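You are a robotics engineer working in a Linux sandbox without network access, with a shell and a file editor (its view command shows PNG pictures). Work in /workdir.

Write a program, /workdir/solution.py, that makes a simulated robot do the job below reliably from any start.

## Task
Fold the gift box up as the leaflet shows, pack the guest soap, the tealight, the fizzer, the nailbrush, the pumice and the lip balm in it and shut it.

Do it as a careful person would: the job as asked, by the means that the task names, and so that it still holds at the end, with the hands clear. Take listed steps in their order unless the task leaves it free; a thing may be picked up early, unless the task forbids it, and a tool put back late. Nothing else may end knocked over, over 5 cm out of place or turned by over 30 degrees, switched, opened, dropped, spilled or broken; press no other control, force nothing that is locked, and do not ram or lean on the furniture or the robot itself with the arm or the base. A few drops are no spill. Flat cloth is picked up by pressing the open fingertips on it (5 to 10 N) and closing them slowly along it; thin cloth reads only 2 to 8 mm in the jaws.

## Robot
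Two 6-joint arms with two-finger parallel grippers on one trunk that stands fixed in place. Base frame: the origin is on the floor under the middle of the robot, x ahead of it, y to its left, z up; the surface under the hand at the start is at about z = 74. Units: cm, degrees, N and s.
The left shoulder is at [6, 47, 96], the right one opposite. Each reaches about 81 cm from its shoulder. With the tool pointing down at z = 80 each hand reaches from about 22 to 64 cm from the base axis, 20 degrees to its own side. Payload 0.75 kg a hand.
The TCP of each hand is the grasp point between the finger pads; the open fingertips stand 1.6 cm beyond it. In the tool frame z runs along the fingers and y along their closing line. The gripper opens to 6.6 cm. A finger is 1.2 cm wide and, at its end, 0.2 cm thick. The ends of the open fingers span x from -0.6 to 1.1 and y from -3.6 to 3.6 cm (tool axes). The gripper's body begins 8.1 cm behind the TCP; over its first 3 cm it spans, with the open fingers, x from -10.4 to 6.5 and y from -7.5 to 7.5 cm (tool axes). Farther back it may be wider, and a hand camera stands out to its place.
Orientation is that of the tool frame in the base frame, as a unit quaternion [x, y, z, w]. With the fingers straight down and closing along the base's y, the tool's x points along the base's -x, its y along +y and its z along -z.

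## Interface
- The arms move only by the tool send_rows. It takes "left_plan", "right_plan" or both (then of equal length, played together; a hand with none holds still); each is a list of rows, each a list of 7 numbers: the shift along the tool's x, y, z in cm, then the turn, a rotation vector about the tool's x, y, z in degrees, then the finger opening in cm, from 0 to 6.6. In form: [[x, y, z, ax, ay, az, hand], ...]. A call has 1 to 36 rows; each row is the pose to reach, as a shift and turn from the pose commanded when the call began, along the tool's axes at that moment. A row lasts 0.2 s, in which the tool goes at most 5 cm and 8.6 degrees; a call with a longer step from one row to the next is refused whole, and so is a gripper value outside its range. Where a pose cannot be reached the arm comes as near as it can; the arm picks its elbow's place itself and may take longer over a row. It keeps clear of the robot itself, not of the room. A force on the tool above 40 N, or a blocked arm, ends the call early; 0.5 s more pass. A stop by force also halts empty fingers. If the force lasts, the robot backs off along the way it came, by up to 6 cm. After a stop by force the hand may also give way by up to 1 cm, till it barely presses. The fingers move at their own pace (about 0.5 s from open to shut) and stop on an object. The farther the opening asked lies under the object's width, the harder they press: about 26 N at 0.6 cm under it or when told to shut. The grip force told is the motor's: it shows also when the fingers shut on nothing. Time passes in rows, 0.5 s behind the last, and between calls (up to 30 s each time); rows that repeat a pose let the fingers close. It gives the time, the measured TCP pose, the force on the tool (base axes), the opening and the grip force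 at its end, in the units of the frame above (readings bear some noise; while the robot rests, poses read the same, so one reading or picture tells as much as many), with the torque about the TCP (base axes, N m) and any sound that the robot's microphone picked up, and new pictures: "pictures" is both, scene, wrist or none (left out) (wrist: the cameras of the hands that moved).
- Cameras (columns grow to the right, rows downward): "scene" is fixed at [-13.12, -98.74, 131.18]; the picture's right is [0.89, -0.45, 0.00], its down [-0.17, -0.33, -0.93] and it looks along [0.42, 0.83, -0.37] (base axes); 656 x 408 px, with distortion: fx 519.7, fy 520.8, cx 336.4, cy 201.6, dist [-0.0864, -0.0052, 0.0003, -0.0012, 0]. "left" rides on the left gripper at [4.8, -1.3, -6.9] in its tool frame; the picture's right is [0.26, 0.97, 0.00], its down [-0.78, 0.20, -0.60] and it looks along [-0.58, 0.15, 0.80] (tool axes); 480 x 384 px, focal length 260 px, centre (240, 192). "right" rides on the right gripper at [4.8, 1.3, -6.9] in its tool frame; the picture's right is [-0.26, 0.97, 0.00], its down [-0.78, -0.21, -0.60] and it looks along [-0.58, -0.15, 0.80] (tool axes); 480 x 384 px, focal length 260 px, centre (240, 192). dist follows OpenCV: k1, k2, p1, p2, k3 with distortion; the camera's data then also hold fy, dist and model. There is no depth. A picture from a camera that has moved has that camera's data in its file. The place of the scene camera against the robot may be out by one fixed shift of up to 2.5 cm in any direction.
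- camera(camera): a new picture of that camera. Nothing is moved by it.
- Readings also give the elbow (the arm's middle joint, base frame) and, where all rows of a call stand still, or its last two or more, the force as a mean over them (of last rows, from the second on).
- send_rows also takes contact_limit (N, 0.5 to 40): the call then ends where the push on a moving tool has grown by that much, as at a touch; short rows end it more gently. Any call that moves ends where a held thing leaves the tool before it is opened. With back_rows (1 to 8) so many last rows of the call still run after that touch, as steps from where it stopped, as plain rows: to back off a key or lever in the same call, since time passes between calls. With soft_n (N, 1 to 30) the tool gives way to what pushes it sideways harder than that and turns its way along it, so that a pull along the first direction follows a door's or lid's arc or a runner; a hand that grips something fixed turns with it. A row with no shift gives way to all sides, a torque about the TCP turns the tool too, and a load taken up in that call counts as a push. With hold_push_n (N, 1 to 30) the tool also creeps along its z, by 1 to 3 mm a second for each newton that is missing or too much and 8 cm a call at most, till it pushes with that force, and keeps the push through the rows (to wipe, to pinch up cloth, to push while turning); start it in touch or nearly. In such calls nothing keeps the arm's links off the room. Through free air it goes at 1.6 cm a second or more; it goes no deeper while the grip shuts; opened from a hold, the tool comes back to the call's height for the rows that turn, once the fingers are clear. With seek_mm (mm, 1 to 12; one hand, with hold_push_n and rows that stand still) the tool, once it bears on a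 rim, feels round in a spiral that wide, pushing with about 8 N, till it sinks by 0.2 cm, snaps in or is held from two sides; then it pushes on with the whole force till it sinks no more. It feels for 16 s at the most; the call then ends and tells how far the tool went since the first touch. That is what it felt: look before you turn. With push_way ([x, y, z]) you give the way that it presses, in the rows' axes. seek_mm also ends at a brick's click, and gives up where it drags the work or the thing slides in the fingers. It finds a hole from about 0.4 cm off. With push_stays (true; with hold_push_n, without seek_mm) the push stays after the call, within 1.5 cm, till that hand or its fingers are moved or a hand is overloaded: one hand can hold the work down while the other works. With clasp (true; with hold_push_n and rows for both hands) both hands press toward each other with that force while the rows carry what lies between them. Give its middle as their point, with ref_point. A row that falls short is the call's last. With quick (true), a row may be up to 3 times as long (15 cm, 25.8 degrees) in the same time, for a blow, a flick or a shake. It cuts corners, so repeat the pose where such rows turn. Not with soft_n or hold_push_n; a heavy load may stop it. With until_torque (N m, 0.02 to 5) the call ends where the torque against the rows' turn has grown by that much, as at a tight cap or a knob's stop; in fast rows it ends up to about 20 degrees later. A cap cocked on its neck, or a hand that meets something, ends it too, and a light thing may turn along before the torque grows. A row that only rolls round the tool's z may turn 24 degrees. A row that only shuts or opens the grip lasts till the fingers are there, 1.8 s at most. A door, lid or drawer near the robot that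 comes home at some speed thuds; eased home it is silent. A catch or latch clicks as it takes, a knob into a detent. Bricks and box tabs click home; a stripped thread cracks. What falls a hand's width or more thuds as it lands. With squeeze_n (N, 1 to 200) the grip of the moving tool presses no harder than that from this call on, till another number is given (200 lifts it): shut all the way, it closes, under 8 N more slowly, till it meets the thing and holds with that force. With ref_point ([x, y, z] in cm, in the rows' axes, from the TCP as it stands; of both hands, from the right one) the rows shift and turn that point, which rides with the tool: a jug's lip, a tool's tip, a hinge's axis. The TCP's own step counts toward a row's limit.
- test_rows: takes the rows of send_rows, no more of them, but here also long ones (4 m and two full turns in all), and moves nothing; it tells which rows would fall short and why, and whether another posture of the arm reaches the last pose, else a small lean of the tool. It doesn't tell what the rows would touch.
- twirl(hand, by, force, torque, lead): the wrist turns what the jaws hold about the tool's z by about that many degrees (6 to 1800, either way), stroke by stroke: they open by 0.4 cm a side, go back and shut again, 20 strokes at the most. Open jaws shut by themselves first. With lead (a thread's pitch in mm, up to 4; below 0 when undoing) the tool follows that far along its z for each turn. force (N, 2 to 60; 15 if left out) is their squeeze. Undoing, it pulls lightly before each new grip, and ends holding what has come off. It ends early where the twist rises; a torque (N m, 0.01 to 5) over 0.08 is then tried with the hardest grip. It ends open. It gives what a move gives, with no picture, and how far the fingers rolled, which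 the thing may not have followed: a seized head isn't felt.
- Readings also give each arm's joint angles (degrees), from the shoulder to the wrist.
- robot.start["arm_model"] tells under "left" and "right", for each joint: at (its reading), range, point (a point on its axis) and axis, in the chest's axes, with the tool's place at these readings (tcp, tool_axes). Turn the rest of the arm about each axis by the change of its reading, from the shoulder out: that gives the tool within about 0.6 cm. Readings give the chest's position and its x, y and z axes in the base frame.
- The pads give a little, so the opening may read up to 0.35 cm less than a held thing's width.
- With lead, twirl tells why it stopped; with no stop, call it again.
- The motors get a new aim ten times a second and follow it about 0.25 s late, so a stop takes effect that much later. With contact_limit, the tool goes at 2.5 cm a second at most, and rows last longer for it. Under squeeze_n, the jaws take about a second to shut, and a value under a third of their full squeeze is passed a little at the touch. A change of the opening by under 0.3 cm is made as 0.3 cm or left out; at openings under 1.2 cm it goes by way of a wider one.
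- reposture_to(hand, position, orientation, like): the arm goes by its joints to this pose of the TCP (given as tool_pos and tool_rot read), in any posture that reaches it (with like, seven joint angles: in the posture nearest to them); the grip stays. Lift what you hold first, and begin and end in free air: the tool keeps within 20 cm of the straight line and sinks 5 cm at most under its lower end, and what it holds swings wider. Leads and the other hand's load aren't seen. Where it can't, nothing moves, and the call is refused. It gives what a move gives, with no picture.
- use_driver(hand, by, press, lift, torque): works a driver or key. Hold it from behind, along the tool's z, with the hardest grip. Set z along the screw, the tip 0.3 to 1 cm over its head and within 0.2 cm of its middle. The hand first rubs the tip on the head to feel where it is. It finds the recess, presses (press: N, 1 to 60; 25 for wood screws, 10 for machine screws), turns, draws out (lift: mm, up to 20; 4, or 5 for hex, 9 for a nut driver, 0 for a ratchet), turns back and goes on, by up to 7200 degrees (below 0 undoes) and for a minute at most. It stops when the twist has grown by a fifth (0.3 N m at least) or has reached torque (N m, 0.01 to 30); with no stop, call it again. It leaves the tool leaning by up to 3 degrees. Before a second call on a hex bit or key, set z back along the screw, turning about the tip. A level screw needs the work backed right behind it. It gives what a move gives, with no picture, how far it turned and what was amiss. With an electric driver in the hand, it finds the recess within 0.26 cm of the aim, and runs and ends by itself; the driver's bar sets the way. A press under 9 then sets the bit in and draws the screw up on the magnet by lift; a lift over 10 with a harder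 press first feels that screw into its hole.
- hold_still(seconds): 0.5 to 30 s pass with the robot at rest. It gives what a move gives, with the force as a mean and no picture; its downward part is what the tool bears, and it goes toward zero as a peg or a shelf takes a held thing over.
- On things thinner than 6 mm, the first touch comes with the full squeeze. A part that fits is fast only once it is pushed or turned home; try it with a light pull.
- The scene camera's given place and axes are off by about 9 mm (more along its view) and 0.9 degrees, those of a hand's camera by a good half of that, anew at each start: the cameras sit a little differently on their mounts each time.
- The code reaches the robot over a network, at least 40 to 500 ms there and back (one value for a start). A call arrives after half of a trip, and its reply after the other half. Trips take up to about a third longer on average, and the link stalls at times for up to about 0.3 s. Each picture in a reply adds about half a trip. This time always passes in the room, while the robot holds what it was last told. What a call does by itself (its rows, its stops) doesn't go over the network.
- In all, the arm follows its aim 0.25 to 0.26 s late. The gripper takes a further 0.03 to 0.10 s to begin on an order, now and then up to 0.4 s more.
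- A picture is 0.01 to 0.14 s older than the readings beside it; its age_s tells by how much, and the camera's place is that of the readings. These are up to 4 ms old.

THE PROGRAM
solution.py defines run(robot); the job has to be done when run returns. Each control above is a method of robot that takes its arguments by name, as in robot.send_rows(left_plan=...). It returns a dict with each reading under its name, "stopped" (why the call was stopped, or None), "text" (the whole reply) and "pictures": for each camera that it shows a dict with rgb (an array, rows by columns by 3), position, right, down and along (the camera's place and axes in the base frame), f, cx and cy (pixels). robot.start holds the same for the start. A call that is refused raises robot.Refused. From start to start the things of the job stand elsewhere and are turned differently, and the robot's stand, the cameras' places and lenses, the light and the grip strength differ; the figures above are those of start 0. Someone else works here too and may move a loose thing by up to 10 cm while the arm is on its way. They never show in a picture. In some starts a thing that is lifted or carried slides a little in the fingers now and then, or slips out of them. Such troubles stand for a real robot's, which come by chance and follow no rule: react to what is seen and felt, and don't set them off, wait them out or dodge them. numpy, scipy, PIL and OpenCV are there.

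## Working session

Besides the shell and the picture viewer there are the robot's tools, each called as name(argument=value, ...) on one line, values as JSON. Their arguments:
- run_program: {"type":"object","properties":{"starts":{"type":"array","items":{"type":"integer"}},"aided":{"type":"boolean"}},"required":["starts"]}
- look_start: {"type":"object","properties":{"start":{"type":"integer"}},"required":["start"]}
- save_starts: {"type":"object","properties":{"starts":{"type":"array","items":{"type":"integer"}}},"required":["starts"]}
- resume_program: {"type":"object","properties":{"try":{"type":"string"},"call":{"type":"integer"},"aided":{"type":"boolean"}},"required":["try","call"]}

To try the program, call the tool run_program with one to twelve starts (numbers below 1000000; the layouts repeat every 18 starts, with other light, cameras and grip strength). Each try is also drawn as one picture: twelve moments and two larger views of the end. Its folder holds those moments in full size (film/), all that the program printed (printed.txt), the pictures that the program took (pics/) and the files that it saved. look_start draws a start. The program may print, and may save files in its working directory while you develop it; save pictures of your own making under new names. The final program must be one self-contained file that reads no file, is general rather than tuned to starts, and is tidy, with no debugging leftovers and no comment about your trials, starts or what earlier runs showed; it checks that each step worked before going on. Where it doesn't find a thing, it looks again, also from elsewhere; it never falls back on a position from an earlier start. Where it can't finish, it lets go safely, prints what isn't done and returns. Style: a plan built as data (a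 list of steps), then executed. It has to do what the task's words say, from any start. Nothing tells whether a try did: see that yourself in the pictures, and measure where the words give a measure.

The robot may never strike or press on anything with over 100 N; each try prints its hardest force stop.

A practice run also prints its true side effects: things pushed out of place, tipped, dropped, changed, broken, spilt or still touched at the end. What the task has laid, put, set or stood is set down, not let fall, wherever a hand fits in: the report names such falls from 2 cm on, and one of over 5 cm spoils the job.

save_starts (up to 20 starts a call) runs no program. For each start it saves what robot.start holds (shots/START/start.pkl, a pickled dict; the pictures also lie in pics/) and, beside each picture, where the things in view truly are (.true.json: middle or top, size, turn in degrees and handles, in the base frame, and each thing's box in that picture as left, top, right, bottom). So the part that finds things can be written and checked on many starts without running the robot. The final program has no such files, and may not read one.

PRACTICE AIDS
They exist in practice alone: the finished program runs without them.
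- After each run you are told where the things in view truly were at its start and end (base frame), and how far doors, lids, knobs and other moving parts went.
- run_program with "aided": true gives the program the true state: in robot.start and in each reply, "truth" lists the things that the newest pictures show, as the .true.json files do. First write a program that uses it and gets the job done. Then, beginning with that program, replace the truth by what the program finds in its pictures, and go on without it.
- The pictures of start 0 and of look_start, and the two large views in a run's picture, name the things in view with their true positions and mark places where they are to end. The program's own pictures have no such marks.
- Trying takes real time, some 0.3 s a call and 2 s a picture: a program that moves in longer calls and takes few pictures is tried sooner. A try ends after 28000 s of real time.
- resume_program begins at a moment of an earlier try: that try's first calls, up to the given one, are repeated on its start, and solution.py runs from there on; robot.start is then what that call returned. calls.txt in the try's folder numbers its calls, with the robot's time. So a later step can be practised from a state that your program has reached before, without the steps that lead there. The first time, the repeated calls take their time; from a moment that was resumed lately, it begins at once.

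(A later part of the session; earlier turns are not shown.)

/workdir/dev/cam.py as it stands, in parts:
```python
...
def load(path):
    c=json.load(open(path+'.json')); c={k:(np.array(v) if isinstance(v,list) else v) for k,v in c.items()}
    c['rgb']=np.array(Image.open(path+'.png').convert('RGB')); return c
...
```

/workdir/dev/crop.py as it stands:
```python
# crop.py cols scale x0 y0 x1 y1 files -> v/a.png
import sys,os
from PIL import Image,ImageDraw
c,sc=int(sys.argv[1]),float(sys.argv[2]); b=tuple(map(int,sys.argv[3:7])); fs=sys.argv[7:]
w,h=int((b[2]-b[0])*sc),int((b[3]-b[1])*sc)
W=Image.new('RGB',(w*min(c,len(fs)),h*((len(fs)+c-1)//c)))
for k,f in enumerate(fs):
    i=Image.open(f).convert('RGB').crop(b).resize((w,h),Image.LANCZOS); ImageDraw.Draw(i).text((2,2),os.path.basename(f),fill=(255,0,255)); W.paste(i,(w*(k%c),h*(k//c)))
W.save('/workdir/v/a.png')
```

View /workdir/v/a.png

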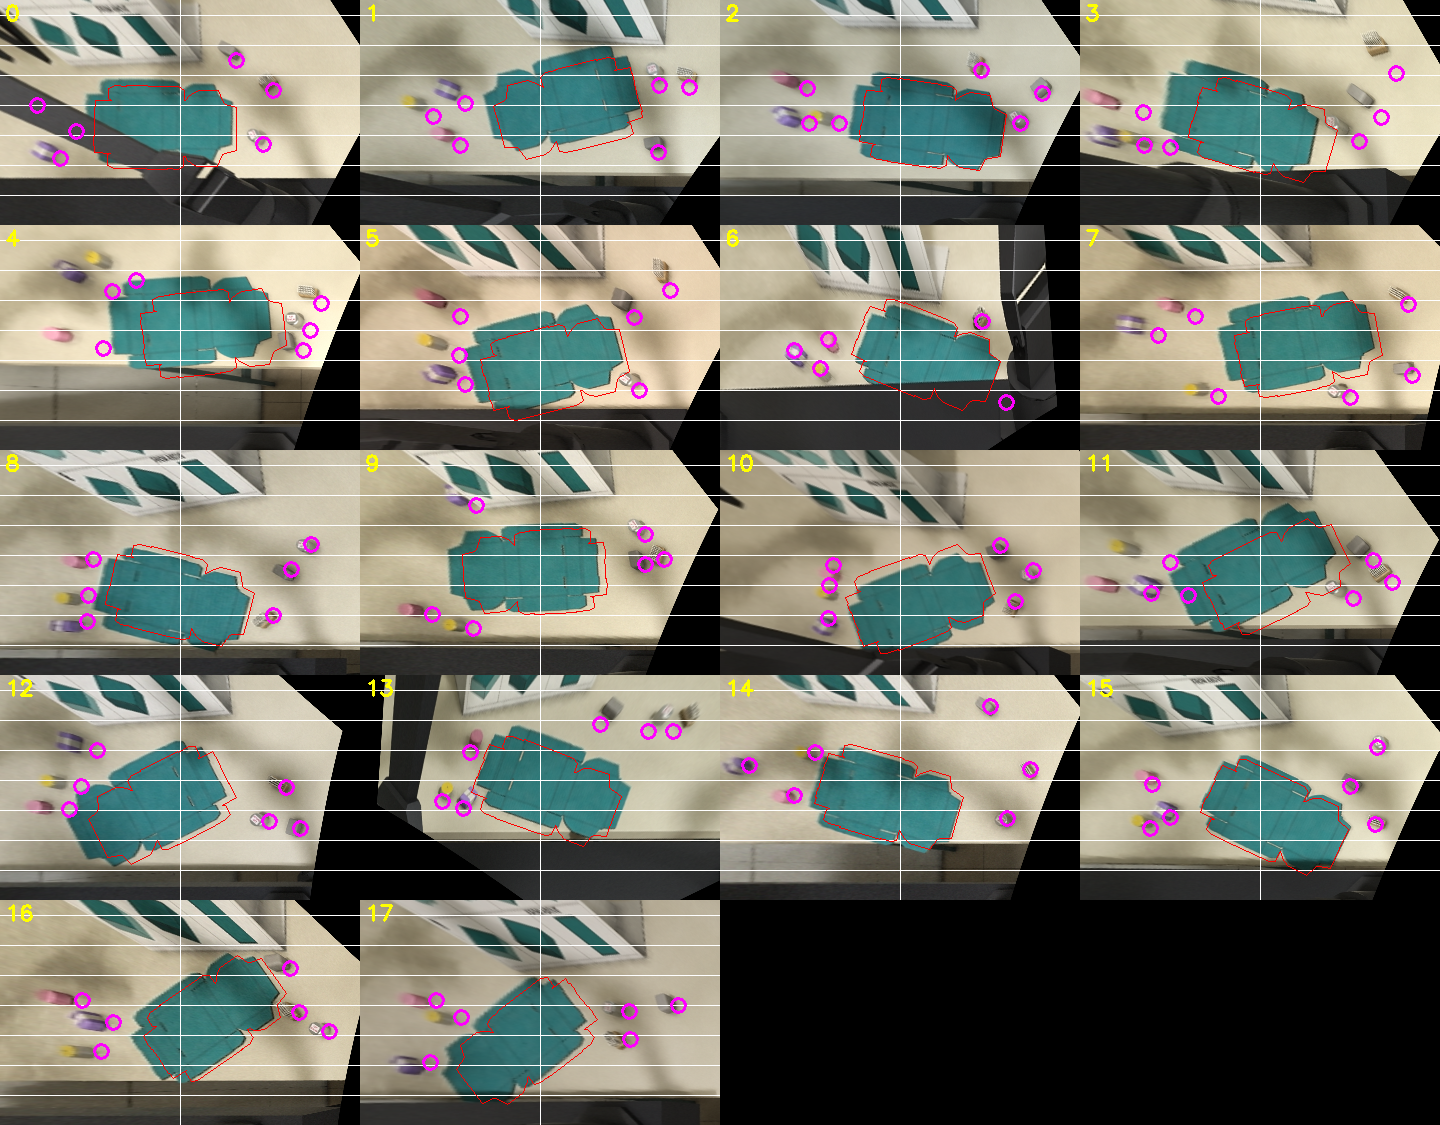

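```bash
cat /tmp/bash_jobs.1000/e99ae4d9f9de/stdout; cat /tmp/bash_jobs.1000/e99ae4d9f9de/stderr; cd /workdir; python -c "
import json;j=json.load(open('shots/0/pics/000_left.true.json'));print(str(j)[:600])"
```

```text
cols: yaw [150, 165, 180, 195, 210] within: y [-10, -5, 0, 5, 10]
rS                                           lS                                           rFE                                      
 34 21000 | ..... | ..... | ..... | 00012     34 43443 | 44331 | 43134 | 13344 | 34434     34 78875 | 57865 | ..... | ..... | .....
 36 33333 | ..... | ..... | ..... | 34443     36 44443 | 44320 | 42024 | 02344 | 34444     36 68864 | 67864 | ..... | ..... | .....
 38 14343 | 21022 | ..... | 22012 | 34441     38 44431 | 4431. | 21.12 | .1344 | 13444     38 57764 | 67753 | 22222 | ..... | .....
 40 04542 | 24322 | 0...0 | 22342 | 24540     40 34431 | 332.. | 1...1 | ..233 | 13443     40 47753 | 57753 | 56653 | ..... | .....
 42 .3442 | 23333 | 23332 | 33332 | 2443.     42 34320 | 320.. | ..... | ..023 | 02343     42 36653 | 56653 | 46642 | 33442 | .....
 44 .1431 | 02322 | 12221 | 22320 | 1341.     44 3431. | 21... | ..... | ...12 | .1343     44 25642 | 56642 | 45532 | 34532 | 20.11
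 46 .0330 | .2421 | 02220 | 1242. | 0330.     46 2320. | 1.... | ..... | ....1 | .0232     46 13542 | 46532 | 46531 | 34431 | 21.11
 48 ..220 | .1320 | .121. | 0231. | 022..     48 221.. | ..... | ..... | ..... | ..122     48 .2431 | 35431 | 35421 | 25421 | 12010
lFE                                          pry                                          roll                                     
 34 ...13 | .1355 | 34675 | 57875 | 12465     34 68976 | 78976 | 79975 | 79875 | 89875     34 23334 | 24554 | 03554 | .3554 | .....
 36 ....1 | .0245 | 24565 | 46775 | 22465     36 67875 | 68875 | 78875 | 79875 | 79864     36 13334 | 14544 | 04544 | .3553 | .....
 38 ..... | ..134 | 23554 | 35764 | 33464     38 56875 | 68875 | 68865 | 78864 | 79754     38 03433 | 03453 | .3453 | .2553 | .1222
 40 ..... | ...13 | 03454 | 35564 | 43464     40 56864 | 57864 | 68864 | 68754 | 68753     40 03333 | 03443 | .3443 | .1443 | .1232
 42 ..... | ....1 | .1354 | 24554 | 34553     42 45764 | 57764 | 67754 | 67753 | 68642     42 .2333 | .2443 | .2442 | .0342 | .0332
 44 ..... | ..... | .0233 | 13543 | 34543     44 45653 | 46753 | 57653 | 57652 | 57642     44 .0332 | .1432 | .1442 | ..332 | ..232
 46 ..... | ..... | ..022 | 02343 | 24643     46 24553 | 46653 | 56642 | 57542 | 47531     46 .0122 | .0332 | .0332 | ..231 | ..221
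 48 ..... | ..... | ...01 | 02332 | 13542     48 24542 | 35542 | 46542 | 46531 | 36531     48 ..011 | .0231 | ..321 | ..121 | ..020
rBE                                          lBE                                          rW                                       
 34 ..... | ..... | ..... | 35775 | 36887     34 56422 | 47875 | 47643 | 3541. | 31...     34 ..... | ..... | ..... | ..133 | ..124
 36 ..... | ..... | ..... | 25876 | 26886     36 56433 | 57764 | 36542 | 3420. | 2....     36 ..... | ..... | ..... | ..123 | ..024
 38 ..... | ..... | 24444 | 15786 | 15786     38 46434 | 46654 | 35532 | 231.. | 0....     38 ..... | ..... | ..... | ..023 | ...23
 40 ..... | 00111 | 14675 | 04775 | 04775     40 46544 | 36553 | 35430 | 11... | .....     40 ..... | ..... | ..023 | ...13 | ...12
 42 ..... | 13434 | 03574 | 03675 | .3664     42 35553 | 35542 | 2531. | 1.... | .....     42 ..... | ...10 | ...22 | ...12 | ...12
 44 11.02 | 13444 | .3564 | .2575 | .2553     44 24553 | 24531 | 2320. | 0.... | .....     44 ...21 | ...02 | ...12 | ...02 | ...01
 46 01012 | 02443 | .2564 | .1464 | .1441     46 24542 | 24421 | 120.. | ..... | .....     46 ...13 | ...02 | ...12 | ....2 | .....
 48 01122 | .2343 | .1453 | .0353 | .0330     48 13531 | 13320 | 00... | ..... | .....     48 ...13 | ....2 | ...01 | ....1 | .....
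lW                                           flap                                         hoist                                    
 34 .1223 | .1355 | ..245 | ..1.. | .....     34 .1111 | .0256 | ..245 | ..134 | ..134     34 ..... | ...11 | 33332 | 46788 | 46798
 36 .2333 | .0255 | ..244 | ..0.. | .....     36 .1457 | ..256 | ..135 | ..134 | ..023     36 ..011 | 11101 | 35763 | 35787 | 35797
 38 .2433 | .0245 | ..133 | ..... | .....     38 .1357 | ..246 | ..134 | ..023 | ...24     38 ..011 | 12112 | 25653 | 25786 | 25786
 40 .2333 | ..246 | ..121 | ..... | .....     40 .0256 | ..135 | ..024 | ...23 | ...13     40 ..111 | 24631 | 24654 | 24685 | 14685
 42 .1344 | ..235 | ..010 | ..... | .....     42 ..256 | ..135 | ...23 | ...13 | ...12     42 12231 | 23531 | 14552 | 14574 | 04574
 44 .0344 | ..135 | ...0. | ..... | .....     44 ..246 | ..034 | ...23 | ...02 | ....2     44 11321 | 12420 | 13561 | .3572 | .3572
 46 .0244 | ..134 | ..... | ..... | .....     46 ..145 | ...24 | ...12 | ....2 | ....1     46 01320 | 1232. | 0245. | .2561 | .256.
 48 ..244 | ..023 | ..... | ..... | .....     48 ..135 | ...23 | ...02 | ....1 | ....0     48 .121. | 0231. | .244. | .145. | .144.
raise                                        shut                                     
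 34 ..... | 46799 | 46798 | 46788 | 46788     34 56786 | 79986 | 89986 | 99986 | 88886
 36 ..... | 35789 | 35788 | 35788 | 35787     36 67886 | 89986 | 79986 | 89976 | 88976
 38 35676 | 25789 | 25789 | 25788 | 25787     38 68976 | 79976 | 89975 | 79975 | 78975
 40 24688 | 24688 | 24688 | 24688 | 14676     40 57975 | 68975 | 79975 | 89874 | 78874
 42 24578 | 24578 | 14577 | 14577 | 04554     42 46864 | 68864 | 69864 | 79863 | 79863
 44 13577 | 13577 | 13576 | .3575 | .3543     44 56754 | 67754 | 68754 | 68754 | 78752
 46 02466 | 13466 | 02465 | .2566 | .2331     46 46753 | 57753 | 67753 | 67753 | 67641
 48 .2355 | 02456 | .2456 | .1455 | .121.     48 35753 | 46753 | 57652 | 66652 | 6652.

real	10m10.457s
user	19m26.045s
sys	0m37.416s
{'time_s': 0.0, 'things': [{'name': 'gift box', 'centre': [42.5, 11.0, 74.1], 'size': [18.3, 14.8, 0.3], 'yaw': 179.0, 'tilt': 0, 'foot_top_z': [74.0, 74.3], 'box': [0, 0, 120, 91]}, {'name': 'guest soap', 'centre': [32.1, 39.8, 74.9], 'size': [5.2, 3.5, 1.8], 'yaw': -34.0, 'tilt': 0, 'foot_top_z': [74.0, 75.8]}, {'name': 'gift box inside', 'top': [42.5, 10.8, 74.3], 'size': [15.6, 11.1], 'yaw': 179.0}, {'name': 'tealight', 'centre': [49.9, 47.4, 74.8], 'size': [3.8, 3.8, 1.6], 'yaw': -75.0, 'tilt': 0, 'foot_top_z': [74.0, 75.6], 'box': [312, 115, 341, 144]}, {'name': 'fizzer', 'centre': [41.1
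```

```bash
cd /workdir; python - <<'E'
import pickle,json,glob
A=pickle.load(open('dev/layouts.pkl','rb'))
print([k for k in A[2]])
for k,T in A.items():
    for n,t in T.items():
        if 'leaf' in n or 'table' in n: print(k,T['gift box']['centre'][:2],{a:b for a,b in t.items() if a!='box'})
E
grep -h -o "leaflet middle [^;]*" runs/*/printed.txt runs/*/calls.txt 2>/dev/null | sort | uniq -c | head; python - <<'E'
import pickle
L=pickle.load(open('/workdir/runs/052_start2/log.pkl','rb'))
print([t for t in L[-1]['reply']['truth'] if 'leaf' in t['name']])
E
```

```text
['gift box', 'guest soap', 'gift box inside', 'tealight', 'fizzer', 'nailbrush', 'pumice', 'lip balm', 'gift box right front ear', 'gift box inner wall', 'gift box wall top', 'gift box front wall', 'gift box right back ear', 'gift box right side', 'gift box right lid wing', 'gift box back wall']
[{'name': 'leaflet', 'centre': [83.0, -5.5, 87.3], 'size': [42.0, 19.3, 26.5], 'yaw': -90.0, 'tilt': 0, 'foot_top_z': [74.0, 100.5]}]
```

```bash
cd /workdir; ls runs/005_start2/pics | grep png | tr '\n' ' '; python dev/crop.py 3 0.9 0 0 480 384 $(ls runs/005_start2/pics/*right.png | sed -n '2p;5p') runs/051_start2/pics/284_right.png runs/051_start2/pics/293_right.png runs/051_start2/pics/293_left.png runs/052_start2/pics/295_right.png && echo ok
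```

```text
000_left.png 000_right.png 000_scene.png 003_left.png 003_right.png 005_left.png 005_right.png 006_left.png 006_right.png 008_left.png 008_right.png 009_left.png 009_right.png 011_left.png 011_right.png 012_left.png 012_right.png 014_left.png 014_right.png 014_scene.png 015_left.png 015_right.png 015_scene.png 016_left.png 016_right.png 016_scene.png 017_left.png 017_right.png 017_scene.png ok
```

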